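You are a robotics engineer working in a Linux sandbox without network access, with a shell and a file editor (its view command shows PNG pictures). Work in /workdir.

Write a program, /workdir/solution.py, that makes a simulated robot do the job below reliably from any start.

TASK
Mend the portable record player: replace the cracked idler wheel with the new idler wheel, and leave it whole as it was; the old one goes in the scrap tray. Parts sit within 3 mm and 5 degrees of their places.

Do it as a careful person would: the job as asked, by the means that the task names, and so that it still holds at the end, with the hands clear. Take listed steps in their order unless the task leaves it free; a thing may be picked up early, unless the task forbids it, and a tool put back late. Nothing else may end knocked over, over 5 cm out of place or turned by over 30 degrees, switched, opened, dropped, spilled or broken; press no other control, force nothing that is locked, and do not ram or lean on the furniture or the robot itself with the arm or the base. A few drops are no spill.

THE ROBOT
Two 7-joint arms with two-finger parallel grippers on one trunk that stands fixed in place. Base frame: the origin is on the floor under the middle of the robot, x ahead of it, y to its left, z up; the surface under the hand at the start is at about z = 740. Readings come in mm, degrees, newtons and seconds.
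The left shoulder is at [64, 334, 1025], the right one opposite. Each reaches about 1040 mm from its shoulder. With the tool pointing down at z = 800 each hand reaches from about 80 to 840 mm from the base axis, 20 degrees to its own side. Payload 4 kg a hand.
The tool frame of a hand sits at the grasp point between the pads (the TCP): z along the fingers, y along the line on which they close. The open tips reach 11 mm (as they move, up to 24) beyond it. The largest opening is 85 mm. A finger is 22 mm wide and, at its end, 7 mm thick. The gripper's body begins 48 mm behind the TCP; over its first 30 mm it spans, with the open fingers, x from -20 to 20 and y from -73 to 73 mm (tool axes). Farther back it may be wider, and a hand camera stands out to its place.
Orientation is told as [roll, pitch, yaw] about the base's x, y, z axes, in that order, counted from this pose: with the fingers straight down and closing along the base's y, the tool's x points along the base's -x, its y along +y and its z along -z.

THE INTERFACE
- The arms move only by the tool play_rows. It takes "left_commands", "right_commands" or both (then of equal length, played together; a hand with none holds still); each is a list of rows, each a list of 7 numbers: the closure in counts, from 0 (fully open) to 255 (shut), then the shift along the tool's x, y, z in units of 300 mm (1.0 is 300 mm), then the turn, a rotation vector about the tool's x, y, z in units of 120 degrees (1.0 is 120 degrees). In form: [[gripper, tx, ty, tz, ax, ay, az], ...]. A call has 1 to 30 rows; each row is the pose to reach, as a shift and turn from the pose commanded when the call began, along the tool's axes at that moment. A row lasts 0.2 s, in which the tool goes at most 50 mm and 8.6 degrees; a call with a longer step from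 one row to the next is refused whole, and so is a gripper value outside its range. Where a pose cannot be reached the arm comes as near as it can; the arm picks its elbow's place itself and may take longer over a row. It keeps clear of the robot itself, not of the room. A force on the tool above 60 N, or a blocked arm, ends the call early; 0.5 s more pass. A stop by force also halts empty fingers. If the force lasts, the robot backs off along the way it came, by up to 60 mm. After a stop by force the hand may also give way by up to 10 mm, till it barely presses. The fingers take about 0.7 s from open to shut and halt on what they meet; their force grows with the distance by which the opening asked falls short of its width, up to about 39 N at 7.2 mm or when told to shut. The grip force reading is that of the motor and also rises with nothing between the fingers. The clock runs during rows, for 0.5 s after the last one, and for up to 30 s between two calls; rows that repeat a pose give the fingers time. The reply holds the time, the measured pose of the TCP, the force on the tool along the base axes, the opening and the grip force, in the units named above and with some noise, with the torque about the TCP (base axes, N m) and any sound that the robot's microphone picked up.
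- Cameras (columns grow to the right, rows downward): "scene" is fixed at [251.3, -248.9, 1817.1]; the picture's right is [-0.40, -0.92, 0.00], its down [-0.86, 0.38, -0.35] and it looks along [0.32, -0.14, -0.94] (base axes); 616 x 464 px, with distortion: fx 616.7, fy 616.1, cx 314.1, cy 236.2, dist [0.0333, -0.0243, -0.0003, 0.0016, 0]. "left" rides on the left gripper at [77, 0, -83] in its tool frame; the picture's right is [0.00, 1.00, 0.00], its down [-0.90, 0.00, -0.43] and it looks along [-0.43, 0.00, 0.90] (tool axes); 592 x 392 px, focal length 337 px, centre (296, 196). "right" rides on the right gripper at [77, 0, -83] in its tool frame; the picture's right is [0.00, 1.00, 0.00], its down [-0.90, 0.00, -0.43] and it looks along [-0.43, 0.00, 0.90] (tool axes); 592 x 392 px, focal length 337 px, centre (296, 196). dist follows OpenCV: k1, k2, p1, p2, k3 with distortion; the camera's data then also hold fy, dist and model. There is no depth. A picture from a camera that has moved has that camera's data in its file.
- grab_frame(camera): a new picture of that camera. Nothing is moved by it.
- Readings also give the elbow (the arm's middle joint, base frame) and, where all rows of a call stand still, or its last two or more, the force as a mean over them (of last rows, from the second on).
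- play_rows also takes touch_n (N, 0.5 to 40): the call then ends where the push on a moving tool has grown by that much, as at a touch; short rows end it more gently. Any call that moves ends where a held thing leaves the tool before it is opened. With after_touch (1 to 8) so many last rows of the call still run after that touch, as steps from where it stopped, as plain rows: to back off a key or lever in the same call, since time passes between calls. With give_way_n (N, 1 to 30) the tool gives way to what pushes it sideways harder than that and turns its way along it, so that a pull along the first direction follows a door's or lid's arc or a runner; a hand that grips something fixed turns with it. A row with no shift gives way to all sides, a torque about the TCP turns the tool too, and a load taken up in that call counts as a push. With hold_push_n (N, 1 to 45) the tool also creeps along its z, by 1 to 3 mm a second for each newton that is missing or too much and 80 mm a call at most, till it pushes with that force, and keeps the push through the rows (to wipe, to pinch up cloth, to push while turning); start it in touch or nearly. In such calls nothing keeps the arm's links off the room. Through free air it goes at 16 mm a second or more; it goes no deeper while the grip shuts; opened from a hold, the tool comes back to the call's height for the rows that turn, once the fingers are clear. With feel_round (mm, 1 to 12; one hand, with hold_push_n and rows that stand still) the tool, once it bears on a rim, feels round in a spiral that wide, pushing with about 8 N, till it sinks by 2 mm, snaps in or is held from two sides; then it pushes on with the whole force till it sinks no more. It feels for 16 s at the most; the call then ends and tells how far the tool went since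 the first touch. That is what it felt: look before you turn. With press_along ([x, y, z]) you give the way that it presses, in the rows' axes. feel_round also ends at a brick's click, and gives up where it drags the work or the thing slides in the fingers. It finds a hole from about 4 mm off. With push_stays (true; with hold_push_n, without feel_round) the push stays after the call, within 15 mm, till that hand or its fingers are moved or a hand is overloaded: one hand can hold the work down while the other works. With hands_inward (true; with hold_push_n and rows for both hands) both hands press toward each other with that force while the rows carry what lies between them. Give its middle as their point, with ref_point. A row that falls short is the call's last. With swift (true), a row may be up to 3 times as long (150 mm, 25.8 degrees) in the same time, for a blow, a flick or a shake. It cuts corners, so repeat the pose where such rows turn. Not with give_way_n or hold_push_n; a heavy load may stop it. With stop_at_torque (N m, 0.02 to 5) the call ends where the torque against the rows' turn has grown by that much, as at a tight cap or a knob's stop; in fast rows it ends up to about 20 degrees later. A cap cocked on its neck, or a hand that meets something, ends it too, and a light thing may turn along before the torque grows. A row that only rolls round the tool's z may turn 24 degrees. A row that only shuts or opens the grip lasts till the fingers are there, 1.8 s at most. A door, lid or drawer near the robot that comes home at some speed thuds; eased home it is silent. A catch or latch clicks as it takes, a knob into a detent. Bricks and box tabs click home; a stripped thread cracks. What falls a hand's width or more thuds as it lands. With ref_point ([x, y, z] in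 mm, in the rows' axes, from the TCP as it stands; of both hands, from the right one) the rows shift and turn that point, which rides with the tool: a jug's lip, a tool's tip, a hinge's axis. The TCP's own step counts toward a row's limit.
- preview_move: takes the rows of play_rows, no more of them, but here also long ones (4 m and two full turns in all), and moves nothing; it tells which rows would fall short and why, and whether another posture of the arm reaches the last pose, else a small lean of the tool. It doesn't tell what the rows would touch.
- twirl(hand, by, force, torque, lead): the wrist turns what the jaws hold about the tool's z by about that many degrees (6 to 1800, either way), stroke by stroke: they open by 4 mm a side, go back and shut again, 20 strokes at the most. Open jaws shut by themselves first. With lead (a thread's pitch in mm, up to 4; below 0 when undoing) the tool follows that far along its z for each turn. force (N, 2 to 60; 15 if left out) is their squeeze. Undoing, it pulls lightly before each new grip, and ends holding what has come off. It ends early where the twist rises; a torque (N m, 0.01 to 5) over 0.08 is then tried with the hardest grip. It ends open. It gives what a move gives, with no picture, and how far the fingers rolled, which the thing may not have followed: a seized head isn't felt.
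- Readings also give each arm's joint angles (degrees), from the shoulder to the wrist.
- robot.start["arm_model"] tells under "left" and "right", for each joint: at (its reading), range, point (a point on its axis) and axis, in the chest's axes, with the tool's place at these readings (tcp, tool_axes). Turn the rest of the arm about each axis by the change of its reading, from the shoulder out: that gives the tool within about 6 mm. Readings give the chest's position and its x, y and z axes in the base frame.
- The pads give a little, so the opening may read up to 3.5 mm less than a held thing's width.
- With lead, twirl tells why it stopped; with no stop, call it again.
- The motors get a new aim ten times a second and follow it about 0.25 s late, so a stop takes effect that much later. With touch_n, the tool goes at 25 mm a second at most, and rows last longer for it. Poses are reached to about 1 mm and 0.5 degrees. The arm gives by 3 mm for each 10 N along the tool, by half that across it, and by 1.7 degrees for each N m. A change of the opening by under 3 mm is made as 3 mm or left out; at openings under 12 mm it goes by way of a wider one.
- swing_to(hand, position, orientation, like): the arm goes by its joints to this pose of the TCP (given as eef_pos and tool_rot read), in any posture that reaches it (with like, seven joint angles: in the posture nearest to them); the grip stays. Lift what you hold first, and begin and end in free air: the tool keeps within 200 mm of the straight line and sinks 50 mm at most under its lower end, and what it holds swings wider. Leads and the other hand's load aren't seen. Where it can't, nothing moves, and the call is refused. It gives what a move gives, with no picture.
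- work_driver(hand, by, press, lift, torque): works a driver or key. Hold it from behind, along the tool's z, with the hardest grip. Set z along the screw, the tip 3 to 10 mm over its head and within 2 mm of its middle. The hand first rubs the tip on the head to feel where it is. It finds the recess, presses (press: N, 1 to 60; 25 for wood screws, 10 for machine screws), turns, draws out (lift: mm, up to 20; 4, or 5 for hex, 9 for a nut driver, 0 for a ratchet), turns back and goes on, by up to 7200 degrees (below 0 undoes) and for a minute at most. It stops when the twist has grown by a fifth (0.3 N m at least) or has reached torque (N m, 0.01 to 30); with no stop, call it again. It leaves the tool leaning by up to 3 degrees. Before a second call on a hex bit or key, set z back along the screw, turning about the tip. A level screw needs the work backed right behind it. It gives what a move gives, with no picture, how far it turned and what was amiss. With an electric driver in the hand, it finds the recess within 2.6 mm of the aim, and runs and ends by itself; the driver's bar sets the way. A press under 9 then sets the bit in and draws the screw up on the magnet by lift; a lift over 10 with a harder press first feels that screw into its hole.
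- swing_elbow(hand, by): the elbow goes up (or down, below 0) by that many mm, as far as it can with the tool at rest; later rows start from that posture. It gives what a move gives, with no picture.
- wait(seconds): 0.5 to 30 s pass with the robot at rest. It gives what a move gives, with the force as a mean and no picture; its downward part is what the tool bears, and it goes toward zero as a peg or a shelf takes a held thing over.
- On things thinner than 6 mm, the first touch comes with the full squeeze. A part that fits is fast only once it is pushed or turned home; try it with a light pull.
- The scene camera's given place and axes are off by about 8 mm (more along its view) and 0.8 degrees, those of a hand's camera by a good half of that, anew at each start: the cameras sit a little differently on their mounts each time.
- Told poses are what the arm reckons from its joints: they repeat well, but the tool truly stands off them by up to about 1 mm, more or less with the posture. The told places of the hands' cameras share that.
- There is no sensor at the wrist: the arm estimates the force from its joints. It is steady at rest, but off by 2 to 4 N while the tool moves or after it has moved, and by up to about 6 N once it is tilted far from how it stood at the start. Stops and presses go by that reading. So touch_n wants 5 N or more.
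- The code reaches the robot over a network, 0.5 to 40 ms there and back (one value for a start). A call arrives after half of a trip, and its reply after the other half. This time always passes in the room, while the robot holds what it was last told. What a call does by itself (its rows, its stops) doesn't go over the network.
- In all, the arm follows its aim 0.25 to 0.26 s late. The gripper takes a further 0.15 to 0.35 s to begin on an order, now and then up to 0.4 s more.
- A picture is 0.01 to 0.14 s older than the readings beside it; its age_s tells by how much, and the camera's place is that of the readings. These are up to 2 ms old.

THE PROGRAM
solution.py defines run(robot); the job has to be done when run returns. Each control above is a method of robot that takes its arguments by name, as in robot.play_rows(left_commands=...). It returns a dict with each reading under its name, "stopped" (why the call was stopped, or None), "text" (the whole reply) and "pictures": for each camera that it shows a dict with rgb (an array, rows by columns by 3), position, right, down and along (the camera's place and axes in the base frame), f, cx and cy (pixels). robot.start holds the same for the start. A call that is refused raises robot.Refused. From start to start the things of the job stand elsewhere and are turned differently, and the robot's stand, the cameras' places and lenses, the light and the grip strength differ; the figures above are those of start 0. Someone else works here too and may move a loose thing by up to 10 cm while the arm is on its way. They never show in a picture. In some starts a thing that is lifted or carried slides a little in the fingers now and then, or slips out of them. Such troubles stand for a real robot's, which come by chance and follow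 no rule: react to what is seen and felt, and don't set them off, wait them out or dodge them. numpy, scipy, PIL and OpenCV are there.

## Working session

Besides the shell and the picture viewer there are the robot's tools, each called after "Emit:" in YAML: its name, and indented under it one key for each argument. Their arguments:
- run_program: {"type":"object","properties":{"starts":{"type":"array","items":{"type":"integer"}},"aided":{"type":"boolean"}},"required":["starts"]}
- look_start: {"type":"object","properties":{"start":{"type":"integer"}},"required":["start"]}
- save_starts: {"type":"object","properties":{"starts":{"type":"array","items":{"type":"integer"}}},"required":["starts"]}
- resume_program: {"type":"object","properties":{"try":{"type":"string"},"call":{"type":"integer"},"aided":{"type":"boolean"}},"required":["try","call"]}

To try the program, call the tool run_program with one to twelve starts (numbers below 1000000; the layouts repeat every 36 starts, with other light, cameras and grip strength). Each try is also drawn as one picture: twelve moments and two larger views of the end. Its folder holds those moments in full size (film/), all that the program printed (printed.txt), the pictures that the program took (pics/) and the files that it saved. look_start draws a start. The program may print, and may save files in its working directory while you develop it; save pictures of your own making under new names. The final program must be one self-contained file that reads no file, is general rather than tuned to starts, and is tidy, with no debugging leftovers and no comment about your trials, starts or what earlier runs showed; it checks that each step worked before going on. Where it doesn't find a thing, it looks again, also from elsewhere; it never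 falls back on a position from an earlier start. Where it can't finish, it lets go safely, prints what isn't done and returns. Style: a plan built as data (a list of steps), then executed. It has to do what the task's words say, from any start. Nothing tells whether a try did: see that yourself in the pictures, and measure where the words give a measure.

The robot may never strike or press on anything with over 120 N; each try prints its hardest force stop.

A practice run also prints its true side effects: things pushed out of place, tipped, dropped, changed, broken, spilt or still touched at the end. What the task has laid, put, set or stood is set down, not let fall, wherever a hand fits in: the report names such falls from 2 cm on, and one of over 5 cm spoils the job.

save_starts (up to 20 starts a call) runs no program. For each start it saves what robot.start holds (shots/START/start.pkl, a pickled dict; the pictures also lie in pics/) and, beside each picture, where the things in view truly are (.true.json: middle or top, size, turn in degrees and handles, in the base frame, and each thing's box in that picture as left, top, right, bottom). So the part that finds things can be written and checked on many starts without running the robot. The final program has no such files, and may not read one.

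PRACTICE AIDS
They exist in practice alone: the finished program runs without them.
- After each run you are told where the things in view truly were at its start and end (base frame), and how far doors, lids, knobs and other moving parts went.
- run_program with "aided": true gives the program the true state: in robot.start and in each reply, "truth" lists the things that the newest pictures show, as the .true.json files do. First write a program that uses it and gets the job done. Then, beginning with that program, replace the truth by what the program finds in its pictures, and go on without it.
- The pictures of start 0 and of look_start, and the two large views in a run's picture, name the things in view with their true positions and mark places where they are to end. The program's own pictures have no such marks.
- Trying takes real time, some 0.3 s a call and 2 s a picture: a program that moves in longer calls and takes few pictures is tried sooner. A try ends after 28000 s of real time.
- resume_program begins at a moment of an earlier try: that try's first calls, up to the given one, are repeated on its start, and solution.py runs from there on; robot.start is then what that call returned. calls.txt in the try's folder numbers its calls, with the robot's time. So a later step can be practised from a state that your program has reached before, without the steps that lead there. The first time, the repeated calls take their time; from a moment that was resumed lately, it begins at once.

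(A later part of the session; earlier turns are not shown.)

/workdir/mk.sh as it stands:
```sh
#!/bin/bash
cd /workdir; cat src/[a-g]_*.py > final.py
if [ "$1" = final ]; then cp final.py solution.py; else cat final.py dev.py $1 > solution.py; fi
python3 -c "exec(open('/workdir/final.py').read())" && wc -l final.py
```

```bash
cd /workdir && sed -n 300,600p src/f_job.py; cat src/g_*.py; cat dev.py; cat chaos.py
```

```text
            raise Trouble(f"the {part.name} isn't where it was")
        part.pose = best
        if gap(best.place, before.place) > 12:
            part.lost = True
            raise Trouble(f"the {part.name} has moved")

    def could_lie(self, part, pose, relief):
        """Whether the part would rest on something at this pose, and not where another one is."""
        resting = self.ground.depths(relief, pose.outward(part.points)).max() > -7 and part.base(pose)[2] > self.level - 7
        return resting and all(np.linalg.norm(part.middle(pose) - other.middle(other.pose)) > 12
                               for other in self.others(part))

    def sightings(self, part, views, area):
        """Rough poses of the part in these views, on the table in this area or on anything else; the best first."""
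        relief, found, chosen = self.ground.relief(self.solids(part)), [], []
        for shelf in [area] + self.shelves(part):
            hints = [(hint, view) for view in views for edges in part.outlines
                     for hint in scan(view, edges, *shelf, part.lies[:2], part.grain, 3) if self.could_lie(part, hint, relief)]
            for hint, view in sorted(hints, key=lambda pair: -pair[0].score)[:6]:
                found += make_out(views, view, part.edges, part.base(hint), min(part.radius, 40), part.lies, part.grain)
        for pose in found:
            pose.score -= 0.3 * self.ground.under(self.ground.strange, pose.place) + gap(pose.place, part.pose.place) / 2500
        for pose in by_score(found):
            if pose.score > 0.35 and self.could_lie(part, pose, relief) and all(gap(pose.place, c.place) > 40 for c in chosen):
                chosen.append(pose)
        return chosen

    def settled(self, part, pose):
        """The pose laid flat, and down on what bears the part, where it is nearly so."""
        axes, base = pose.axes, part.base(pose)
        for tilt in (0, 180):
            if part.radius * np.radians(abs(pose.tilt - tilt)) < 1.6:
                axes = turn(tilt * pose.hinge)
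        base[2] = part.middle(pose)[2] - part.middle(part.lying(axes))[2]
        floors = [self.level] + [middle[2] for middle, half in self.shelves(part) if gap(middle, base) < half]
        floor = min(floors, key=lambda z: abs(z - base[2]))
        return part.lying(axes, at_height(base, floor) if abs(floor - base[2]) < 3 else base)

    def inspect(self, part, rough):
        """Make sure from close by that this is the part, and see which way up it lies."""
        views = self.close_ups(part.middle(rough), 70 + part.radius)
        found = [pose for view in views
                 for pose in make_out(views, view, part.edges, part.base(rough), 20, part.lies, 2.5)]
        best = max(found + [fit(views, part.edges, rough, FREE, 10)], key=lambda pose: evidence(views, part.edges, pose))
        if best.score > SURE and self.could_lie(part, best, self.ground.relief(self.solids(part))):
            part.pose, part.lost = self.settled(part, best), False

    def search(self, part):
        """Look round the place where the part was last known, then all over the table."""
        self.hand.set_opening(85, wait=False)
        views, area = self.overview(part.pose.place), (at_height(part.pose.place, self.level), 240)
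        self.follow_player(views)
        for stations in SWEEPS + (None,):
            for rough in self.sightings(part, views, area)[:3]:
                self.inspect(part, rough)
                if not part.lost:
                    return
            if stations:
                views, area = self.sweep(stations), self.work_area()
        raise Trouble(f"the {part.name} is nowhere to be seen")

    def check_hold(self, view):
        """Make sure that the part is still in the hand, and follow it if it has slid there."""
        part = self.held
        if abs(self.hand.opening - part.width) > 8:
            raise Trouble(f"the {part.name} has slipped out")
        steady = fit([view], part.edges, view.tool.carry(part.hold), STILL, 3)
        starts = [view.tool.carry(Pose(part.hold.place + slide, part.hold.axes))
                  for slide in box_points((0, -5, 5), (0,), (0, -5, 5))]
        seen = by_score(fit([view], part.edges, start, ON_THE_PADS, 6, view.tool.axes) for start in starts)[0]
        if seen.score > max(steady.score + 0.25, SURE):
            part.hold = view.tool.relate(seen)

    # ---- taking

    def easiest(self, choices, opening, solids):
        """Of these (pose of the hand, cost, ...), the one that is in reach, has most room and hasn't just failed."""
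        tools = [choice[0] for choice in choices]
        costs = self.ground.crowding(tools, hand_points(opening), solids)
        for index, (tool, cost, *_) in enumerate(choices):
            failures = sum(gap(tool.place, old.place) < 20 and angle_between(tool.axes, old.axes) < 25 for old in self.tried)
            costs[index] += cost + 0.002 * abs(wrist_yaw(tool.axes) - self.work_yaw()) + 12 * failures
            costs[index] += 0 if self.hand.can_reach(tool) and self.hand.can_reach(tool.raised(25)) else 1000
        self.tried.append(tools[costs.argmin()])
        return choices[costs.argmin()]

    def choose_grasp(self, part):
        """The hand's pose in the part's frame: as upright as reach allows, and so that the part can be righted."""
        pose, choices = part.pose, []
        turns, leans = self.hand.yaws_at(pose.place), (0, 8, 14, 20, 26, -8, -14, -20, -26, -32, -45)
        if self.site_of(part) == PLAYER:
            turns, leans = [self.work_yaw()], [0]
        elif 1 < pose.tilt < 179:
            turns = azimuth(pose.hinge) + np.array([-90, 90])
        for yaw in turns:
            for lean in leans:
                tool = part.grasp(yaw, lean)
                needed = level_lean(tool.relate(pose))
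                choices.append((tool, 0.5 * abs(lean) + abs(needed - np.clip(needed, *LEANS))))
        return pose.relate(self.easiest(choices, part.width + 20, self.solids(part))[0])

    def take(self, part):
        self.untwist()
        grasp, seated = self.choose_grasp(part), self.site_of(part) == PLAYER
        self.hand.set_opening(part.width + 20, wait=False)
        self.travel(part.pose.carry(grasp).raised(75))
        for rise in (25, 0):
            self.follow(part)
            if self.hand.move(self.hand.within_reach(part.pose.carry(grasp).raised(rise)), step=4, touch_n=9):
                part.lost = True
                raise Trouble(f"the fingers met something on their way to the {part.name}")
        self.hand.set_opening(0)
        view = self.hand.look()
        pose = fit([view], part.edges, part.pose)
        if pose.score < SURE:
            pose = part.pose
        if abs(self.hand.opening - part.width) > 3 or gap(pose.place, part.pose.place) > 4:
            self.hand.set_opening(part.width + 20)
            part.lost = True
            raise Trouble(f"the fingers didn't get the {part.name}")
        if seated:
            self.pegs[part.peg] = at_height(self.player.inward(pose.place), 0)
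        self.held, part.hold, self.tried = part, view.tool.relate(pose), []
        self.hand.sounds.clear()
        self.lift(*((35, 2.5) if seated else (20, 6)))
        if seated and self.hand.push < -15:
            self.hand.shift(-35 * UP, step=2.5, touch_n=-self.hand.push)
            self.release(self.level + part.seat)
            raise Trouble(f"the {part.name} doesn't come off")

    # ---- putting

    def carrying(self, place, yaw, lean):
        """The hand's pose at which the held part just stands on this place."""
        part, axes = self.held, attitude(yaw, lean)
        tool = Pose(part.lying(axes @ part.hold.axes, place).place - axes @ part.hold.place, axes)
        return tool.raised(max(place[2] - tool.outward(finger_points(part.width))[:, 2].min(), 0))

    def choose_put(self, spots, leans):
        """The easiest of these spots, and the hand's yaw and lean there."""
        level = level_lean(self.held.hold)
        choices = [(self.carrying(spot, yaw, lean), cost + 0.25 * (abs(lean) + abs(lean - level)), spot, yaw, lean)
                   for spot, cost in spots for yaw in self.hand.yaws_at(spot) for lean in leans]
        return self.easiest(choices, self.held.width + 10, self.solids())[2:]

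    def set_down(self, spot, yaw, lean):
        """Lower the held part until it is felt to stand, and let go of it."""
        tool = self.carrying(spot, yaw, lean)
        if (self.hand.move(tool.raised(12), step=4, touch_n=9) or not
                self.hand.move(tool.raised(-10), step=1.5, touch_n=LIGHT_TOUCH) or
                self.hand.tool.place[2] > tool.place[2] + 8):
            self.ground.bare[self.ground.relief(self.held.solids(tool.carry(self.held.hold))) > 0] = False
            raise Trouble(f"the {self.held.name} didn't come to stand where it should")
        self.release(spot[2])

    def release(self, floor):
        """Let go of the part.  If it was held far from level, it has to be seen how it comes to lie."""
        part = self.held
        pose = self.hand.tool.carry(part.hold)
        part.pose, part.lost = Pose(at_height(part.middle(pose), floor)), pose.tilt > 35
        self.hand.set_opening(part.width + 10)
        self.held, self.tried = None, []
        self.lift(40, 8)

    def room_for(self, part):
        """Free spots in easy reach; the best one for the platter is kept for it."""
        solids, platter = self.solids(part), self.parts["platter"]
        if part is not platter and self.site_of(platter) == PLAYER and self.parts["old wheel"].hold is None:
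            solids += platter.solids(Pose(self.room_for(platter)[0][0]))
        return self.ground.roomy_spots(
            part.radius, solids, self.player.place,
            lambda cells: abs(np.linalg.norm((cells - self.hand.shoulder)[..., :2], axis=-1) - 510) < 130)

    def put_on_table(self, part):
        where = self.choose_put(self.room_for(part), [np.clip(level_lean(part.hold), *LEANS)])
        self.travel(self.carrying(*where).raised(25))
        self.look()
        self.set_down(*where)

    def put_in_tray(self, part):
        spot, yaw, lean = self.choose_put([(self.tray.place + TRAY_FLOOR * UP, 0)], (0, 8, 14, 20, -8, -14, -20, -26, -32))
        self.travel(self.carrying(spot, yaw, lean).raised(TRAY_RIM + 12))
        seen = detect([self.look()], TRAY_EDGES, self.tray.place, 12, [Pose(axes=self.tray.axes)], 4, SLIDE_AND_TURN)[0]
        if seen.score < 0.45 or gap(seen.place, self.tray.place) > 12:
            self.put_on_table(part)
            self.tray = self.tray_in(self.overview(self.tray.place), self.tray.place, 200) or self.tray
            raise Trouble("the tray isn't where it was")
        self.tray = seen
        self.set_down(seen.place + TRAY_FLOOR * UP, yaw, lean)

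    def put_on_player(self, part):
        if abs(level_lean(part.hold)) > 6:
            self.put_on_table(part)
            raise Trouble(f"the {part.name} sat askew in the hand and has to be taken afresh")
        where = self.seat_of(part).place, self.work_yaw()
        self.travel(self.carrying(*where, level_lean(part.hold)).raised(part.entry + 22))
        self.look()
        if not self.slip_on(part, self.carrying(*where, level_lean(part.hold))):
            self.lift(part.entry + 10, 4)
            self.put_on_table(part)
            self.follow_player(self.overview(self.player.place))
            part.lost = True
            raise Trouble(f"the {part.name} didn't go down on the {part.peg}")
        self.release(self.level + part.seat)

    def slip_on(self, part, tool):
        """Lower the part over its peg, feeling round for it if need be; tells whether it went all the way."""
        if self.hand.move(tool.raised(part.entry + 10), step=4, touch_n=9):
            return False
        for force in (8, 10, 20):
            touched = self.hand.move(Pose(at_height(self.hand.tool.place, tool.place[2] - 8 - 0.3 * force), tool.axes),
                                     step=1.5, touch_n=force)
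            above = self.hand.tool.place[2] - tool.place[2]
            if above > part.entry / 2:
                self.hand.play([self.hand.tool] * 3, hold_push_n=10, feel_round=4)
            elif above < 2:
                break
        return touched and -6 < self.hand.tool.place[2] - tool.place[2] < 4

    def bring(self, name, site):
        """Get the part from wherever it is to this site, and see that it is there."""
        part = self.parts[name]
        if part.lost:
            self.search(part)
        if self.site_of(part) == site:
            return
        if part is not self.held:
            self.take(part)
        {TABLE: self.put_on_table, TRAY: self.put_in_tray, PLAYER: self.put_on_player}[site](part)
        (self.search if part.lost else self.follow)(part)
        if self.site_of(part) != site:
            raise Trouble(f"the {name} doesn't lie right on the {site}")

    # ---- the cap's catch

    def feel_top(self, place, doubt):
        """The height at which the shut fingers touch, near this place."""
        self.hand.set_opening(0, wait=False)
        tool = Pose(place + tip_reach(0) * UP, attitude(self.work_yaw()))
        self.come_down_on(tool.raised(doubt))
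        while self.hand.move(tool.raised(-doubt - 4), step=1.5, touch_n=LIGHT_TOUCH):
            touch = self.hand.tool.place[2]
            self.hand.shift(-1.5 * UP, step=1.5, touch_n=20)
            if touch - self.hand.tool.place[2] < 0.8:
                return self.hand.tool.place[2] - tip_reach(0)
        raise Trouble("the fingers didn't meet the cap")

    def press_cap_home(self):
        self.bring("cap", PLAYER)
        self.feel_top(at_height(self.parts["cap"].pose.place, self.cap_top), 8)
        for _ in range(12):
            if self.hand.heard("snap") or self.hand.push > 50:
                break
            self.hand.shift(-3 * UP, step=1.5, touch_n=20)
        proud = self.hand.tool.place[2] - tip_reach(0) - self.cap_top
        self.lift(40, 8)
        if proud > (1.5 if self.hand.heard("snap") else 0.5):
            raise Trouble("the cap didn't snap home")

    def check_and_withdraw(self):
        self.hand.set_opening(85, wait=False)
        self.travel(Pose(at_height(self.player.place, self.level + CLEAR), attitude(self.work_yaw())))
        for name in ("platter", "cap"):
            self.follow(self.parts[name])
            if self.site_of(self.parts[name]) != PLAYER:
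                raise Trouble(f"the {name} isn't in its place")
        self.rise_to(OVERVIEW)

    # ---- when something goes wrong

    def recover(self):
        """Take stock of what the hand holds, and get it up into free air."""
        part = self.held
        if part:
            self.hand.set_opening(0)
            if abs(self.hand.opening - part.width) > 8:
                part.pose, part.lost, self.held = self.hand.tool.carry(part.hold), True, None
                self.hand.set_opening(part.width + 10)
        if self.held:
            self.lift(25, 6)
        else:
            self.rise_to(CLEAR, step=15)
        self.untwist()

    def let_go(self):
        if self.held:
            self.put_on_table(self.held)
        self.recover()


# ---------------------------------------------------------------- the plan

ATTEMPTS, REPEATS = 16, 5               # a step is given up after so many troubles, or so many of one kind

PLAN = [
    ("move the left hand out of the way", Job.stow_idle_hand),
    ("find and gauge the player", Job.gauge_player),
    ("find the tray and the new wheel", Job.survey_table),
    ("pull the cap off and lay it aside", Job.bring, "cap", TABLE),
    ("lift the platter off and lay it aside", Job.bring, "platter", TABLE),
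    ("put the old wheel in the scrap tray", Job.bring, "old wheel", TRAY),
    ("fit the new wheel", Job.bring, "new wheel", PLAYER),
    ("put the platter back", Job.bring, "platter", PLAYER),
    ("put the cap back", Job.bring, "cap", PLAYER),
    ("press the cap home", Job.press_cap_home),
    ("check the player and withdraw", Job.check_and_withdraw),
]


def attempt(robot, job, title, action, *arguments):
    """Try a step until it has worked, taking stock after each trouble."""
    troubles = []
    while len(troubles) < ATTEMPTS and all(troubles.count(trouble) < REPEATS for trouble in troubles):
        try:
            if troubles:
                job.recover()
            action(job, *arguments)
            return True
        except (Trouble, robot.Refused) as trouble:
            print(f"{title}: {trouble}")
            troubles.append(str(trouble))
    return False


def run(robot):
    job = Job(robot)
    for index, step in enumerate(PLAN):
        if not attempt(robot, job, *step):
            attempt(robot, job, "let go safely", Job.let_go)
            print("Not done:", "; ".join(title for title, *_ in PLAN[index:]))
            return
    print("The player is mended and whole; the old wheel is in the scrap tray.")


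# ================= development harness =================
import pickle as _pk, time as _tm, traceback as _tb
np.set_printoptions(suppress=True, precision=1, linewidth=200)
_log=open('log.txt','w'); _n=[0]; _truth={}; _J=[None]
def _L(*a): print(*a,file=_log,flush=True)
_NAMES={'cap':'spindle cap','platter':'silver platter','old wheel':'cracked idler wheel','new wheel':'new idler wheel'}
_look=Hand.look
def _look2(self):
    R=self.robot.grab_frame(camera=self.side); P=dict(R['pictures'][self.side]); j=_J[0]; v=View(P,self.tool,self.camera,self.opening,self.mount)
    P.update(cam=(self.camera.place,self.camera.axes),tcp=v.tool.place,R=v.tool.axes,width=self.opening,truth=R.get('truth'),mount=self.mount,
             held=j and j.held and (j.held.name,j.held.hold.place,j.held.hold.axes),
             parts=j and {n:(p.pose.place,p.pose.axes) for n,p in j.parts.items() if p.pose},player=j and j.player and (j.player.place,j.player.axes),
             lost=j and {n:p.lost for n,p in j.parts.items()},tray=j and j.tray and (j.tray.place,j.tray.axes))
    _pk.dump(P,open(f'x_{_n[0]:03d}.pkl','wb'))
    _truth.clear()
    for t in R.get('truth') or []: _truth[t['name']]=t
    s=''
    if j and j.held and _NAMES[j.held.name] in [t['name'] for t in R.get('truth') or []]:
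        t=_truth[_NAMES[j.held.name]]; e=v.tool.carry(j.held.hold)
        s=f"held err {np.array(t['centre'])-e.outward([0,0,j.held.drums[-1][1]/2])} tilt {t['tilt']}/{e.tilt:.1f}"
    _L(f'      look {_n[0]}',v.tool.place,s); _n[0]+=1
    return v
Hand.look=_look2
_play=Hand.play
def _play2(self,poses,**g):
    r=_play(self,poses,**g); x=[l for l in self.reply['text'].split('\n') if not l.startswith(('left','right','chest','clock','stopped'))]
    _L('      play',self.reply['clock'],len(poses),g or '',self.tool.place,round(wrist_yaw(self.tool.axes)),'w',self.opening,'F',self.reply[self.side+'_contact_force'],'J',np.rint(self.reply[self.side+'_joint angles']).astype(int),(r or '')[:(45 if 'as much as' in (r or '') else 400)],x or '')
    if not r and not self.is_at(poses[-1],6): _L('  SHORT',poses[-1].place,[l for l in self.reply['text'].split('\n') if ':' not in l[:24] or 'short' in l])
    if any('heard' in l and 'pop' not in l and 'snap' not in l for l in x) or (r and 'as much as' not in r): print('  !',(r or '')[:120],x)
    return r
Hand.play=_play2
def _T(p):
    t=_truth.get(_NAMES[p.name])
    if not t or not p.pose: return ''
    return f"err {np.array(t['centre'])-p.pose.outward([0,0,p.drums[-1][1]/2])} tilt {p.pose.tilt:.0f}/{t['tilt']}"
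def _wrap(name):
    f=getattr(Job,name)
    def g(self,*a):
        _J[0]=self; _L('  >',name,*[getattr(x,'name',x) for x in a if not isinstance(x,(list,tuple,View,Pose))])
        p=a[0] if a and isinstance(a[0],Part) else self.held; h=p and p.hold; t0=_tm.process_time()
        try: r=f(self,*a)
        except Trouble as e: _L('  X',name,e); raise
        finally:
            if name in('follow','inspect'): _L('    ',p.name,p.pose and p.pose.place,p.pose and round(p.pose.score,2),'lost' if p.lost else '',_T(p))
            if name=='inspect': print('  inspect',p.name,'lost' if p.lost else '',p.pose.place,_T(p))
        if name=='check_hold' and p.hold is not h:
            m=f'  slid {p.name} {p.hold.place-h.place} {angle_between(p.hold.axes,h.axes):.1f}'; _L(m); print(m)
        if name=='take': _L('     hold',p.hold.place,round(p.hold.score,2),'level',round(level_lean(p.hold)))
        if name=='gauge_player': _L('     level',self.level,'mount',self.hand.mount,'player',self.player.place,self.player.yaw)
        if name=='survey_table': _pk.dump(self.ground.__dict__,open('ground.pkl','wb')); _L('    ',_T(self.parts['new wheel']),self.parts['new wheel'].pose.score)
        if name in('tray_in','player_in'): _L('    ',r and (r.place,round(r.yaw),round(r.score,2)))
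        if name=='sightings': _L('    ',[(p.middle(x),round(x.tilt),round(x.score,2)) for x in r],f'cpu {_tm.process_time()-t0:.0f}')
        if name=='easiest': _L('     chosen',r[0].place,'yaw',round(wrist_yaw(r[0].axes)),'lean',round(level_lean(r[0].relate(Pose()))),'' if self.hand.can_reach(r[0]) else 'UNREACHABLE')
        return r
    setattr(Job,name,g)
    for i,s in enumerate(PLAN):
        if s[1] is f: PLAN[i]=(s[0],g,*s[2:])
for _k in 'untwist gauge_player player_in follow_player survey_table tray_in sightings inspect search follow easiest take check_hold release put_on_table put_in_tray put_on_player slip_on bring feel_top press_cap_home check_and_withdraw recover'.split(): _wrap(_k)
_lw=Ground.lowest_way
def _lw2(self,ways,points,solids,headroom):
    w=_lw(self,ways,points,solids,headroom); z=[p.place[2]+(points@p.axes.T)[:,2].min()-self.level for p in w]
    _L('      way',len(ways),'len',len(w),'low',np.rint(z).astype(int)); return w
Ground.lowest_way=_lw2

_rng=np.random.default_rng(); _drops={}
_lw3=Ground.lowest_way
def _lw4(self,ways,points,solids,headroom):
    w=_lw3(self,ways,points,solids,headroom); j=_J[0]; p=j.held
    key=(p and p.name,j.parts['old wheel'].hold is None)
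    if p and _drops.get(key,0)<1 and _rng.random()<CHAOS.get(p.name,0) and len(w)>5:
        _drops[key]=_drops.get(key,0)+1
        z=np.array([q.place[2] for q in w[:-2]]); pr=(z-z.min()+25)**1.5
        k=_rng.choice(len(z),p=pr/pr.sum()); h=j.hand
        h.move(*map(h.within_reach,w[:k+1]),step=24)
        h.set_opening(p.width+14,wait=False); h.play([h.within_reach(q) for q in between(h.tool,w[k+1],15)][:3]+[h.within_reach(w[k+1])]*0)
        h.play([h.tool]*3); h.set_opening(0)
        m=f'  CHAOS {p.name} at {h.tool.outward(p.hold.place)} player frame {j.player.inward(h.tool.outward(p.hold.place))}'; print(m); _L(m)
        raise Trouble('chaos')
    return w
Ground.lowest_way=_lw4
CHAOS={'cap':1,'platter':1,'old wheel':1,'new wheel':1}
```

```bash
cd /workdir && cat t18.py off.py; ls runs | tail -20
```

```text
from off import *
# replay searches offline
def episodes(d):
    L=open(d+'/log.txt').read().split('\n'); out=[]
    for i,l in enumerate(L):
        m=re.match(r'  > (sightings|inspect) (.*)',l)
        if not m: continue
        name=m.group(2).strip()
        if m.group(1)=='sightings':
            ns=[]
            for k in L[i-1::-1]:
                q=re.match(r'      look (\d+)',k)
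                if q: ns.append(int(q.group(1)))
                elif k.startswith('  > ') and not k.startswith(('  > follow_player','  > player_in')): break
            out.append(('S',name,ns[::-1]))
        else: out.append(('I',name,[int(q.group(1)) for q in map(lambda k:re.match(r'      look (\d+)',k),L[i:i+16]) if q][:3]))
    return out
if __name__=='__main__':
  ds=[d for g in sys.argv[3:] for d in sorted(glob.glob('runs/'+g))]
  E=[(d,*e) for d in ds for e in episodes(d) if e[0] in sys.argv[2]][int(sys.argv[1])::2]
  for d,kind,name,ns in E:
    if not ns: continue
    j=world(d,ns[0]); V=[X(d,n) for n in ns]; p=j.parts[name]; p.lost=True; t0=time.time()
    tr=[v.truth[NAMES[name]] for v in V if NAMES[name] in v.truth]; tr=tr[-1] if tr else None
    cen=lambda q: q.outward([0,0,p.drums[-1][1]/2])
    if kind=='S':
        if tr and gap(p.pose.place,tr['centre'])>250 and len(ns)==3: p.pose=Pose(np.array(tr['centre']))
        S=j.sightings(p,V,(at_height(V[0].tool.place,j.level),260) if len(ns)==3 else j.work_area())
        print(d[5:],kind,name,ns[0],tr and tr['tilt'],[(round(np.linalg.norm(cen(q)-tr['centre'])) if tr else np.rint(cen(q)),round(q.tilt),round(float(q.score),2)) for q in S[:4]],round(time.time()-t0),flush=True)
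    else:
        prev=[e for e in episodes(d) if e[0]=='S' and e[2] and e[2][-1]<ns[0]][-1][2]
        c=np.mean([v.tool.place+40*heading(wrist_yaw(v.tool.axes)) for v in V],0)
        if not tr or gap(c,tr['centre'])>30: continue
        rough=p.lying(turn([20,0,0]),np.array([*tr['centre'][:2],tr['foot_top_z'][0]])+[3,-2,2])
        j.close_ups=lambda *a: V; j.inspect(p,rough)
        print(d[5:],kind,name,ns[0],'LOST' if p.lost else (cen(p.pose)-tr['centre'],round(p.pose.tilt),tr['tilt']),round(time.time()-t0),flush=True)
import glob,pickle,time,sys
exec(''.join(open(f).read() for f in sorted(glob.glob('/workdir/src/[a-g]_*.py'))))
np.set_printoptions(suppress=True,linewidth=220,precision=2)
W={'s':85,'c':85,'cap0':45,'cap1':21.5,'cap2':21.5,'cap3':50,'cap4':50,'pl':60,'pl3':37,'o':60,'o5':43,'o6':43,'o7':43,'t0':43,'t':54,'p':64,'w':64,'w3':43,'w4':43,'w5':43,'w6':43,'w7':43,'w8':60,'w9':60,'q0':60,'q':37,'q5':60,'r0':45,'r':21.5,'r5':45,'r6':45}
def V(d,t,mount=np.zeros(6)):
    P=pickle.load(open(f'{d}/x_{t}.pkl','rb'))
    tt=Pose(P['tcp'],P['R']); v=View(P,tt,tt.relate(camera_pose(P)),P.get('width') or W.get(t) or W[t.rstrip('b').rstrip('0123456789')],mount); v.raw=P['rgb']
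    v.truth={x['name']:x for x in (P['truth'] or [])}; return v
def foot(v,n):
    t=v.truth[n]; return np.array([*t['centre'][:2],t['foot_top_z'][0]])
def draw(v,items,sc=1.5,crop=None,gamma=1):
    im=(255*(v.raw/255.)**gamma).astype('u1'); im[v.clear==0]=im[v.clear==0]//2+np.uint8([0,0,70])
    im=cv2.resize(im,None,fx=sc,fy=sc,interpolation=cv2.INTER_CUBIC)
    for e,p in items:
        for u in v.outline(e,p)[1]: cv2.circle(im,tuple(np.int32(np.clip((u+.5)*sc,-99,9999))),1,(255,0,255),-1)
    if crop is not None:
        x,y,r=crop; im=np.pad(im,((900,900),(900,900),(0,0)))[900+int((y-r)*sc):,900+int((x-r)*sc):][:int(2*r*sc),:int(2*r*sc)]
    return im
def save(T,cols,f='/tmp/a.png'):
    T=T+[T[0]*0]*(-len(T)%cols); cv2.imwrite(f,np.vstack([np.hstack(T[i:i+cols]) for i in range(0,len(T),cols)])[:,:,::-1])
OLD=sorted(glob.glob('/workdir/runs/00[56]_*'))
def X(d,n,mount=None):
    P=pickle.load(open(f'{d}/x_{n:03d}.pkl','rb'))
    t=Pose(P['tcp'],P['R']); v=View(P,t,Pose(*P['cam']) if 'cam' in P else t.relate(camera_pose(P)),P['width'],P['mount'] if mount is None else mount); v.raw=P['rgb']; v.P=P
    v.truth={x['name']:x for x in (P['truth'] or [])}; return v
import re
def world(d,n=14):
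    """job state at look n, rebuilt from a run's files"""
    L=open(d+'/log.txt').read(); num=lambda s: np.array([float(x) for x in re.findall(r'-?\d+\.?\d*',s)])
    P=pickle.load(open(f'{d}/x_{n:03d}.pkl','rb')); P0=pickle.load(open(f'{d}/x_014.pkl','rb'))
    j=Job.__new__(Job); S=pickle.load(open('/workdir/shots/0/start.pkl','rb'))
    class R: start=S
    j.__init__(R); j.hand.mount=P['mount']; j.player=Pose(*P0['player']); j.level=j.player.place[2]
    for k,(p,a) in P0['parts'].items(): j.parts[k].pose=Pose(p,a); j.parts[k].lost=False
    if P.get('tray'): j.tray=Pose(*P['tray'])
    else: t=num(re.search(r'tray_in.*\n\s+\(array(.*), np',L).group(1)); j.tray=Pose(t[:3],turn(t[3]*UP))
    j.first_views=[X(d,k,P['mount']) for k in range(5)]
    j.ground=Ground(j.level,[X(d,k,P['mount']) for k in range(5)],j.solids())
    for k,(p,a) in P['parts'].items(): j.parts[k].pose=Pose(p,a); j.parts[k].lost=(P.get('lost') or {}).get(k,False)
    return j
NAMES={'cap':'spindle cap','platter':'silver platter','old wheel':'cracked idler wheel','new wheel':'new idler wheel'}
def mapim(j):
    g=j.ground; im=np.zeros(g.bare.shape+(3,),np.uint8)+70; im[g.bare]=(220,200,150); im[g.strange]=(150,0,0); im[g.built_on]=(255,0,0)
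    h=g.relief(j.solids()); im[h>0]=np.stack([0*h,h*1.5,255+0*h],-1)[h>0].astype('u1'); return np.ascontiguousarray(im[::-1,::-1])
012_start4
013_start0
013_start1
013_start10
013_start11
013_start12
013_start13
013_start3
013_start5
013_start6
013_start7
013_start8
013_start9
014_start3
015_start15
015_start7
016_start15
017_start16
017_start17
017_start18
```

```bash
cd /workdir && (timeout 550 python3 t18.py 0 I '016*' '017*' > /tmp/i0.txt 2>&1 & timeout 550 python3 t18.py 1 I '016*' '017*' > /tmp/i1.txt 2>&1; wait); cat /tmp/i0.txt /tmp/i1.txt
```

```text
016_start15 I new wheel 17 (array([-0.24, -0.45,  0.4 ]), 0, 0) 3
016_start15 I new wheel 37 (array([-0.36, -0.26,  0.4 ]), 0, 0) 3
016_start15 I cap 62 (array([-0.2 , -0.09,  0.4 ]), 180, 180) 1
017_start17 I platter 32 (array([0.57, 0.01, 0.7 ]), 17, 17) 3
017_start17 I new wheel 60 (array([1.28, 0.09, 0.9 ]), 0, 0) 3
017_start17 I platter 83 (array([ 1.2 ,  0.18, -0.4 ]), 29, 30) 3
017_start17 I cap 107 (array([ 1.2 , -0.2 ,  1.47]), 90, 90) 2
017_start18 I platter 32 (array([0.2 , 0.39, 1.21]), 18, 18) 3
017_start18 I platter 47 (array([0.11, 0.45, 1.21]), 18, 18) 3
017_start18 I platter 62 (array([0.04, 0.38, 1.14]), 18, 18) 3
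016_start15 I cap 52 (array([ 0.83, -0.27,  1.31]), 93, 90) 2
016_start15 I cap 72 (array([-0.52, -0.07,  1.27]), 93, 90) 2
017_start17 I cap 18 (array([ 0.4, -0.5, -0.1]), 0, 0) 2
017_start17 I old wheel 46 (array([ 0.11, -0.98,  0.9 ]), 0, 0) 3
017_start17 I platter 74 (array([1.2 , 0.65, 0.4 ]), 0, 0) 3
017_start17 I cap 97 (array([ 1.05, -0.86,  0.9 ]), 180, 180) 1
017_start18 I cap 18 (array([0.76, 0.49, 0.6 ]), 0, 0) 2
017_start18 I platter 40 (array([0.12, 0.39, 1.33]), 18, 18) 3
017_start18 I platter 55 (array([0.06, 0.5 , 1.31]), 18, 18) 3
```

```bash
cd /workdir && ./mk.sh
```

```text
1347 final.py
```

Emit:
run_program:
  starts: [19,20,21,22,23,24,25]
  aided: true

```text
start 19: the program ran to its end; ended at 278 s after 134 calls; force stops 0; side effects: none; picture: runs/018_start19/film.png
truly, at the start (base frame, mm): portable record player middle [594.0, -424.0, 801.0], turned -109.0 degrees; new idler wheel middle [647.0, -146.0, 746.0], turned -109.0 degrees; silver platter middle [612.0, -388.0, 835.0], turned -109.0 degrees; spindle cap middle [612.0, -388.0, 861.0], turned -109.0 degrees; idler scrap top [724.0, -723.0, 744.0], turned -70.0 degrees
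truly, at the end (base frame, mm): portable record player middle [594.0, -424.0, 801.0], turned -109.0 degrees; new idler wheel middle [561.0, -413.0, 825.0], turned -111.0 degrees; silver platter middle [612.0, -387.0, 835.0], turned -107.0 degrees; spindle cap middle [612.0, -388.0, 861.0], turned -110.0 degrees; cracked idler wheel middle [725.0, -723.0, 750.0], turned 1.0 degrees; idler scrap top [724.0, -723.0, 744.0], turned -70.0 degrees; leaflet middle [946.0, -414.0, 873.0], turned -92.0 degrees
The player is mended and whole; the old wheel is in the scrap tray.

start 20: the program ran to its end; ended at 269 s after 132 calls; force stops 0; side effects: none; picture: runs/018_start20/film.png
truly, at the start (base frame, mm): portable record player middle [556.0, -397.0, 801.0], turned -103.0 degrees; new idler wheel middle [723.0, -115.0, 746.0], turned 37.0 degrees; silver platter middle [570.0, -359.0, 835.0], turned -103.0 degrees; spindle cap middle [570.0, -359.0, 861.0], turned -103.0 degrees; idler scrap top [596.0, -712.0, 744.0], turned -100.0 degrees
truly, at the end (base frame, mm): portable record player middle [556.0, -397.0, 801.0], turned -103.0 degrees; new idler wheel middle [521.0, -389.0, 825.0], turned 41.0 degrees; silver platter middle [569.0, -359.0, 835.0], turned -101.0 degrees; spindle cap middle [570.0, -359.0, 861.0], turned -72.0 degrees; cracked idler wheel middle [595.0, -711.0, 750.0], turned -150.0 degrees; idler scrap top [596.0, -712.0, 744.0], turned -100.0 degrees; leaflet middle [863.0, -454.0, 873.0], turned -77.0 degrees
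  slid cap [ 0.6  0.1 10.4] 0.0
The player is mended and whole; the old wheel is in the scrap tray.

start 21: the program ran to its end; ended at 277 s after 136 calls; force stops 0; side effects: none; picture: runs/018_start21/film.png
truly, at the start (base frame, mm): portable record player middle [607.0, -445.0, 801.0], turned -129.0 degrees; new idler wheel middle [623.0, -184.0, 746.0], turned -150.0 degrees; silver platter middle [636.0, -417.0, 835.0], turned -129.0 degrees; spindle cap middle [636.0, -417.0, 861.0], turned -129.0 degrees; idler scrap top [587.0, -763.0, 744.0], turned -110.0 degrees
truly, at the end (base frame, mm): portable record player middle [606.0, -445.0, 801.0], turned -129.0 degrees; new idler wheel middle [579.0, -423.0, 825.0], turned -158.0 degrees; silver platter middle [636.0, -417.0, 835.0], turned -128.0 degrees; spindle cap middle [635.0, -417.0, 861.0], turned -131.0 degrees; cracked idler wheel middle [588.0, -762.0, 750.0], turned -159.0 degrees; idler scrap top [587.0, -763.0, 744.0], turned -110.0 degrees; leaflet middle [937.0, -508.0, 873.0], turned -92.0 degrees
  ! stopped in row 3 (right hand): it sank and bears again, or is held from two sides; the commanded pose is now the measure ['the right tool went since the first touch: [-2.0, 0.1, -3.2]']
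The player is mended and whole; the old wheel is in the scrap tray.

start 22: the program ran to its end; ended at 272 s after 133 calls; force stops 0; side effects: none; picture: runs/018_start22/film.png
truly, at the start (base frame, mm): portable record player middle [500.0, -492.0, 801.0], turned -114.0 degrees; new idler wheel middle [668.0, -177.0, 746.0], turned 112.0 degrees; silver platter middle [520.0, -458.0, 835.0], turned -114.0 degrees; spindle cap middle [520.0, -458.0, 861.0], turned -114.0 degrees; idler scrap top [542.0, -820.0, 744.0], turned -65.0 degrees
truly, at the end (base frame, mm): portable record player middle [500.0, -492.0, 801.0], turned -114.0 degrees; new idler wheel middle [467.0, -479.0, 825.0], turned 108.0 degrees; silver platter middle [521.0, -458.0, 835.0], turned -110.0 degrees; spindle cap middle [520.0, -458.0, 861.0], turned -115.0 degrees; cracked idler wheel middle [542.0, -821.0, 750.0], turned -109.0 degrees; idler scrap top [542.0, -820.0, 744.0], turned -65.0 degrees; leaflet middle [823.0, -563.0, 873.0], turned -84.0 degrees
The player is mended and whole; the old wheel is in the scrap tray.

start 23: the program ran to its end; ended at 280 s after 139 calls; force stops 0; side effects: none; picture: runs/018_start23/film.png
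truly, at the start (base frame, mm): portable record player middle [573.0, -489.0, 801.0], turned -113.0 degrees; new idler wheel middle [647.0, -147.0, 746.0], turned -93.0 degrees; silver platter middle [593.0, -454.0, 835.0], turned -113.0 degrees; spindle cap middle [593.0, -454.0, 861.0], turned -113.0 degrees; idler scrap top [622.0, -775.0, 744.0], turned -71.0 degrees
truly, at the end (base frame, mm): portable record player middle [573.0, -489.0, 801.0], turned -112.0 degrees; new idler wheel middle [540.0, -476.0, 825.0], turned -88.0 degrees; silver platter middle [592.0, -454.0, 835.0], turned -111.0 degrees; spindle cap middle [593.0, -454.0, 861.0], turned -116.0 degrees; cracked idler wheel middle [622.0, -775.0, 750.0], turned -129.0 degrees; idler scrap top [623.0, -775.0, 744.0], turned -71.0 degrees; leaflet middle [926.0, -426.0, 873.0], turned -92.0 degrees; scrap tray middle [623.0, -775.0, 755.0], turned -71.0 degrees
  slid platter [-0.1 -0.  -0.5] 0.0
The player is mended and whole; the old wheel is in the scrap tray.

start 24: the program ran to its end; ended at 382 s after 164 calls; force stops 0; side effects: none; picture: runs/018_start24/film.png
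truly, at the start (base frame, mm): portable record player middle [579.0, -442.0, 801.0], turned -57.0 degrees; new idler wheel middle [609.0, -138.0, 746.0], turned 164.0 degrees; silver platter middle [561.0, -405.0, 835.0], turned -57.0 degrees; spindle cap middle [561.0, -405.0, 861.0], turned -57.0 degrees; idler scrap top [566.0, -786.0, 744.0], turned -62.0 degrees
truly, at the end (base frame, mm): portable record player middle [577.0, -442.0, 801.0], turned -57.0 degrees; new idler wheel middle [548.0, -461.0, 825.0], turned 162.0 degrees; silver platter middle [559.0, -406.0, 835.0], turned -53.0 degrees; spindle cap middle [560.0, -405.0, 861.0], turned -57.0 degrees; cracked idler wheel middle [566.0, -787.0, 750.0], turned -105.0 degrees; idler scrap top [566.0, -786.0, 744.0], turned -62.0 degrees; leaflet middle [896.0, -442.0, 873.0], turned -93.0 degrees
  slid cap [0.4 0.  0.1] 0.1
  ! stopped in row 3 (right hand): it sank and bears again, or is held from two sides; the commanded pose is now the measure ['the right tool went since the first touch: [-2.0, -0.3, 0.1]']
  slid platter [-0.2  0.1  5.6] 0.2
  ! stopped in row 2 (right hand): the held thing left the tool; the commanded pose is now the measured one []
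put the platter back: the platter has slipped out
  inspect platter  [ 560.3 -405.6  817.8] err [-1.3 -0.4  0.2] tilt 0/0
The player is mended and whole; the old wheel is in the scrap tray.

start 25: the program ran to its end; ended at 335 s after 159 calls; force stops 0; side effects: none; picture: runs/018_start25/film.png
truly, at the start (base frame, mm): portable record player middle [522.0, -411.0, 801.0], turned -90.0 degrees; new idler wheel middle [577.0, -145.0, 746.0], turned -100.0 degrees; silver platter middle [527.0, -371.0, 835.0], turned -90.0 degrees; spindle cap middle [527.0, -371.0, 861.0], turned -90.0 degrees; idler scrap top [557.0, -809.0, 744.0], turned -115.0 degrees
truly, at the end (base frame, mm): portable record player middle [522.0, -411.0, 801.0], turned -90.0 degrees; new idler wheel middle [486.0, -411.0, 825.0], turned -125.0 degrees; silver platter middle [527.0, -371.0, 835.0], turned -88.0 degrees; spindle cap middle [527.0, -371.0, 861.0], turned -100.0 degrees; cracked idler wheel middle [559.0, -810.0, 750.0], turned -49.0 degrees; idler scrap top [557.0, -809.0, 744.0], turned -115.0 degrees; leaflet middle [853.0, -502.0, 873.0], turned -96.0 degrees
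  ! stopped in row 9 (right hand): the held thing left the tool; the commanded pose is now the measured one []
lift the platter off and lay it aside: the arm was stopped: stopped in row 9 (right hand): the held thing left the tool; the commanded pose is now the measured one
  inspect platter  [ 527.6 -370.4  817.9] err [-0.6 -0.6  0.1] tilt 0/0
  slid cap [ 0.5 -0.   7.7] 0.1
The player is mended and whole; the old wheel is in the scrap tray.
```

View /workdir/runs/018_start24/film.png

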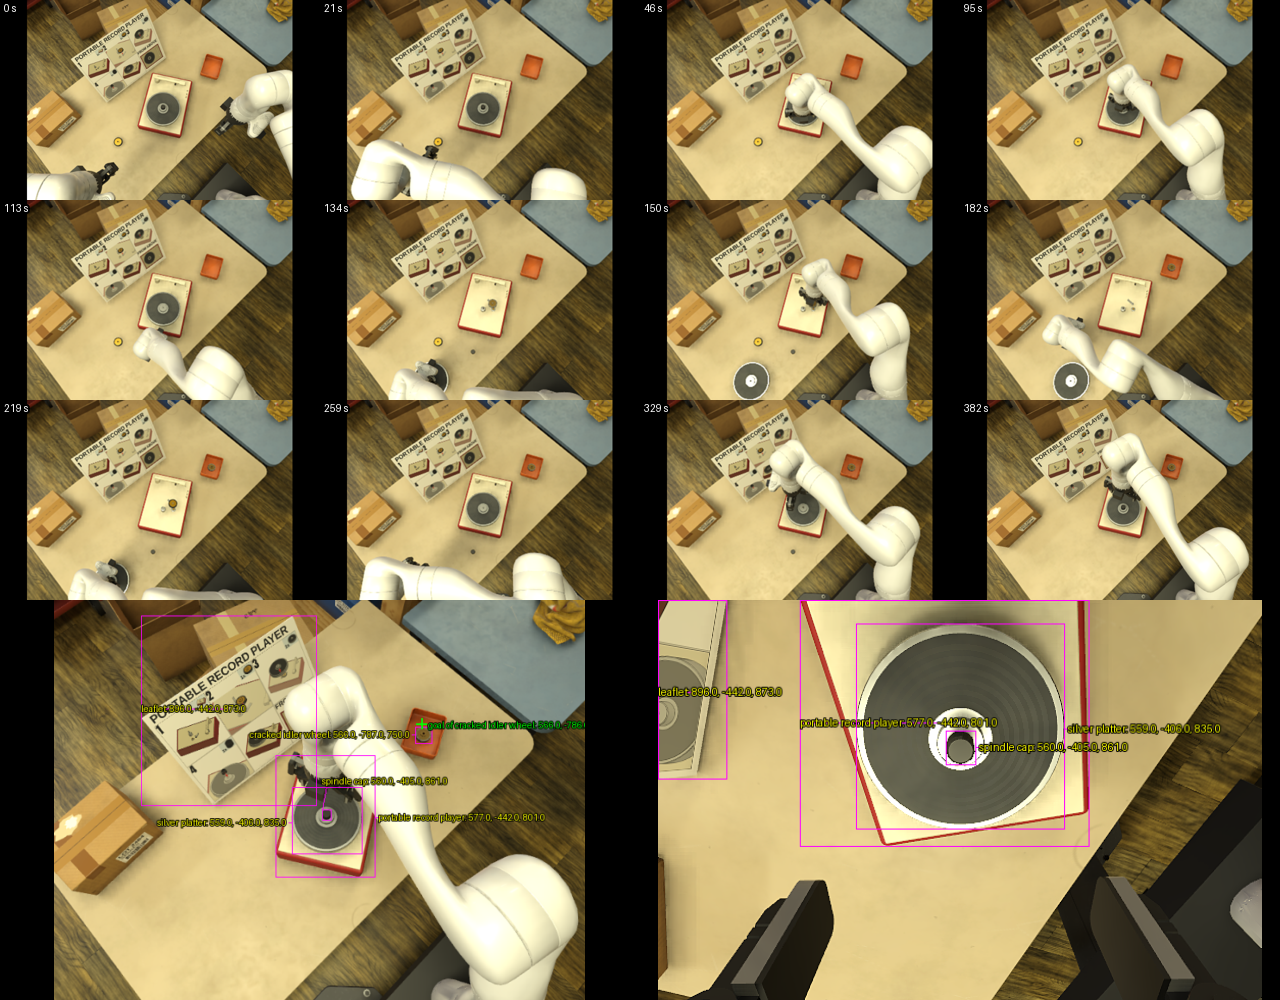

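```bash
cd /workdir && grep -n -A45 "slid platter" runs/018_start24/log.txt | cut -c1-230 | head -90; for s in 19 20 21 22 23 24 25; do echo == $s; grep -E "^     (cap|platter|old wheel|new wheel) " runs/018_start$s/log.txt | awk '{for(i=1;i<=NF;i++) if($i ~ /^[01]\.[0-9]+$/ && $(i-1) ~ /\]$/) printf "%s:%s ", $1, $i} END {print ""}'; done
```

```text
207:  slid platter [-0.2  0.1  5.6] 0.2
208-  > slip_on platter
209-      play 233.1 2 {'touch_n': 9} [ 562.2 -406.8  907.9] 113 w 26.9 F [0.4, 0.3, 0.1] J [ -7  34   3  86  -2  60 -56] stopped in row 2 (right hand): the held thing left the tool; the commanded pose is now the measured one 
210-      play 236.0 12  [ 562.1 -406.7  946.6] 113 w 0.0 F [1.0, 0.4, -1.8] J [ -7  32   4  82  -2  66 -56]  
211-  > put_on_table platter
212-  > easiest 47.0
213-     chosen [488.   -0.1 792.2] yaw 113 lean 0 
214-      way 21 len 24 low [140 140 140 140 140 140 140 112  91  91  91  91  91  91  33  33  25  25  25  25  25  25  25  25]
215-      play 242.8 30  [488.3  -0.1 817.4] 113 w 0.0 F [0.3, 0.2, 0.5] J [  39   45    3   84   -3   51 -102]  
216-      look 36 [488.3  -0.1 817.4] held err [  70.7 -406.1   53. ] tilt 0/0.1
217-  > check_hold
218-  X check_hold the platter has slipped out
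219-  X put_on_table the platter has slipped out
220-  X put_on_player the platter has slipped out
221-  X bring the platter has slipped out
222-  > recover
223-      play 243.8 2  [488.3  -0.1 817.4] 113 w 0.0 F [0.3, 0.3, 0.4] J [  39   45    3   84   -3   51 -102]  
224-      play 245.4 2  [488.4  -0.2 817.4] 113 w 46.8 F [0.3, 0.2, 0.4] J [  39   45    3   84   -3   51 -102]  
225-      play 247.9 10  [487.8   0.5 935.1] 113 w 46.8 F [-0.2, 1.1, 0.1] J [  40   36    4   76   -3   68 -103]  
226-  > untwist
227-  > bring platter player
228-  > search platter
229-      play 249.4 5  [ 487.6    0.1 1039.9] 113 w 84.6 F [0.1, 0.1, -0.1] J [  40   33    5   63   -3   84 -103]  
230-      play 251.7 9  [ 509.1   40.6 1039.1] 63 w 84.6 F [0.1, 0.9, 0.1] J [  46   40   16   51  -10   90 -151]  
231-      look 37 [ 509.1   40.6 1039.1] 
232-      play 255.5 16  [ 445.4   12.7 1040.4] 163 w 84.6 F [1.0, 0.8, -0.6] J [ 37  29  -8  69   4  82 -62]  
233-      look 38 [ 445.4   12.7 1040.4] 
234-      play 259.3 16  [ 482.3  -43.9 1039.4] 263 w 84.6 F [1.2, 1.0, 1.3] J [ 18  31 -29  69  15  83  38]  
235-      look 39 [ 482.3  -43.9 1039.4] 
236-  > follow_player
237-  > player_in [ 561.4 -405.5  739.8] 120
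238-     (array([0., 0., 0.]), 0, 0.0)
239-  > sightings platter
240-     [] cpu 13
241-  > untwist
242-      play 274.3 5  [ 482.3  -44.1 1120. ] 263 w 84.6 F [0.6, -0.4, -0.1] J [ 20  31 -29  55  14  97  40]  
243-      play 279.4 23  [ 482.2 -452.6 1118. ] 100 w 84.6 F [1.4, 2.2, 0.6] J [ -9  17  11  73  -4  90 -61]  
244-      play 283.1 16  [ 480.  -699.7 1120.9] 0 w 84.6 F [1.2, 0.4, -0.1] J [ -30   38   32   41  -19  104 -129]  
245-      look 40 [ 480.  -699.7 1120.9] 
246-      play 285.5 9  [ 509.7 -429.2 1119.9] 15 w 84.6 F [1.9, 0.1, 0.8] J [   5   21   28   69  -10   92 -144]  
247-      look 41 [ 509.7 -429.2 1119.9] 
248-      play 287.7 8  [ 539.4 -200.2 1119.1] 35 w 84.6 F [0.0, 0.9, 0.3] J [  26   26   19   60   -8   95 -154]  
249-      look 42 [ 539.4 -200.2 1119.1] 
250-      play 293.3 25  [ 479.   -80.3 1120. ] 200 w 84.6 F [1.1, 0.2, 0.6] J [ 21  26 -17  61   7  94 -16]  
251-      look 43 [ 479.   -80.3 1120. ] 
252-      play 296.2 12  [ 520.  -450.6 1118.7] 175 w 84.6 F [0.7, 0.4, -0.1] J [-17  23  -3  65   1  93   9]  
== 19
cap:1.0 cap:1.0 cap:1.0 platter:0.96 platter:0.98 platter:0.98 old:0.94 old:0.95 old:0.88 new:1.0 new:0.99 new:0.95 platter:0.98 platter:0.99 platter:0.96 cap:1.0 cap:1.0 cap:0.8 platter:0.84 cap:0.92 
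== 20
cap:0.98 cap:0.95 cap:1.0 platter:0.96 platter:0.92 platter:0.97 old:0.98 old:0.98 old:0.89 new:1.0 new:1.0 new:0.99 platter:1.0 platter:0.96 platter:0.92 cap:1.0 cap:1.0 cap:0.85 platter:0.85 cap:0.9 
== 21
cap:1.0 cap:1.0 cap:1.0 platter:0.97 platter:0.96 platter:0.96 old:0.98 old:0.96 old:0.9 new:1.0 new:0.99 new:0.96 platter:0.99 platter:0.98 platter:0.94 cap:1.0 cap:1.0 cap:0.9 platter:0.82 cap:1.0 
== 22
cap:1.0 cap:1.0 cap:1.0 platter:0.9 platter:0.95 platter:0.99 old:0.96 old:0.98 old:0.98 new:1.0 new:0.99 new:0.99 platter:0.98 platter:0.99 platter:0.97 cap:1.0 cap:1.0 cap:0.8 platter:0.85 cap:0.98 
== 23
cap:0.88 cap:0.88 cap:1.0 platter:0.92 platter:0.93 platter:0.92 old:0.95 old:0.95 old:0.89 new:1.0 new:0.99 new:0.96 platter:0.95 platter:0.91 platter:0.9 cap:1.0 cap:0.92 cap:0.75 platter:0.8 cap:0.88 
== 24
cap:0.9 cap:0.82 cap:1.0 platter:0.92 platter:0.93 platter:0.95 old:0.99 old:0.99 old:0.96 new:1.0 new:1.0 new:0.99 platter:0.94 platter:0.93 platter:0.0 cap:1.0 cap:0.98 cap:0.75 platter:0.83 cap:0.75 
== 25
cap:0.98 cap:0.95 cap:1.0 platter:0.97 platter:0.9 platter:0.0 platter:0.97 platter:0.94 platter:0.96 old:0.95 old:0.96 old:0.88 new:1.0 new:1.0 new:0.99 platter:0.99 platter:0.96 platter:0.95 cap:1.0 cap:1.0 cap:0.72 platter:0.83 cap:0.92 
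```

```bash
cd /workdir && grep -E "> (take|put_on|release|bring)|chosen" runs/018_start22/log.txt | cut -c1-150; grep -E "player \[" runs/018_start22/log.txt; grep -E "> (take|put_on|release|bring)|chosen" runs/018_start20/log.txt | cut -c1-150; cat ed.py
```

```text
  > bring cap table
  > take cap
     chosen [ 520.3 -457.9  879.9] yaw 56 lean 0 
  > put_on_table cap
     chosen [ 599.4 -276.2  767. ] yaw 51 lean 0 
  > release 740.0
  > bring platter table
  > take platter
     chosen [ 520.3 -457.9  864.9] yaw 56 lean 0 
  > put_on_table platter
     chosen [ 472.1 -143.6  788.2] yaw 60 lean 0 
  > release 740.0
  > bring old wheel tray
  > take old wheel
     chosen [ 467.5 -478.2  843.1] yaw 56 lean 0 
     chosen [ 540.8 -819.8  767.9] yaw 60 lean 0 
  > release 744.0
  > bring new wheel player
  > take new wheel
     chosen [ 667.4 -177.3  763.6] yaw 60 lean 0 
  > put_on_player new wheel
  > release 819.5
  > bring platter player
  > take platter
     chosen [ 472.  -143.9  786.9] yaw 60 lean 0 
  > put_on_player platter
  > release 818.0
  > bring cap player
  > take cap
     chosen [ 600.2 -275.4  766.9] yaw 51 lean 0 
  > put_on_player cap
  > release 853.0
  > bring cap player
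     level 740.0 mount [ 3.2  1.3 -0.1 -0.6  0.1 -0.1] player [ 520.3 -457.9  740. ] -113.96772617975031
  > bring cap table
  > take cap
     chosen [ 569.9 -358.7  879.7] yaw 67 lean 0 
  > put_on_table cap
     chosen [ 411.8 -179.8  766.4] yaw 89 lean 0 
  > release 739.8
  > bring platter table
  > take platter
     chosen [ 569.9 -358.7  864.7] yaw 67 lean 0 
  > put_on_table platter
     chosen [536.3 -59.7 786.8] yaw 65 lean 0 
  > release 739.8
  > bring old wheel tray
  > take old wheel
     chosen [ 521.8 -388.6  842.9] yaw 67 lean 0 
     chosen [ 595.7 -712.2  767.9] yaw 20 lean 0 
  > release 743.8
  > bring new wheel player
  > take new wheel
     chosen [ 723.4 -115.1  763.4] yaw 63 lean 0 
  > put_on_player new wheel
  > release 819.3
  > bring platter player
  > take platter
     chosen [536.  -59.9 786.7] yaw 65 lean 0 
  > put_on_player platter
  > release 817.8
  > bring cap player
  > take cap
     chosen [ 411.6 -179.   766.7] yaw 69 lean 0 
  > put_on_player cap
  > release 852.8
  > bring cap player
def rep(f,*pairs):
    f='/workdir/'+f; s=open(f).read()
    for a,b in zip(pairs[::2],pairs[1::2]):
        assert s.count(a)==1,(f,a,s.count(a))
        s=s.replace(a,b)
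    open(f,'w').write(s)
def cut(f,a,b,new):
    f='/workdir/'+f; s=open(f).read(); assert s.count(a)==1,(a,s.count(a)); i=s.index(a); j=s.index(b,i)
    open(f,'w').write(s[:i]+new+s[j:])
```

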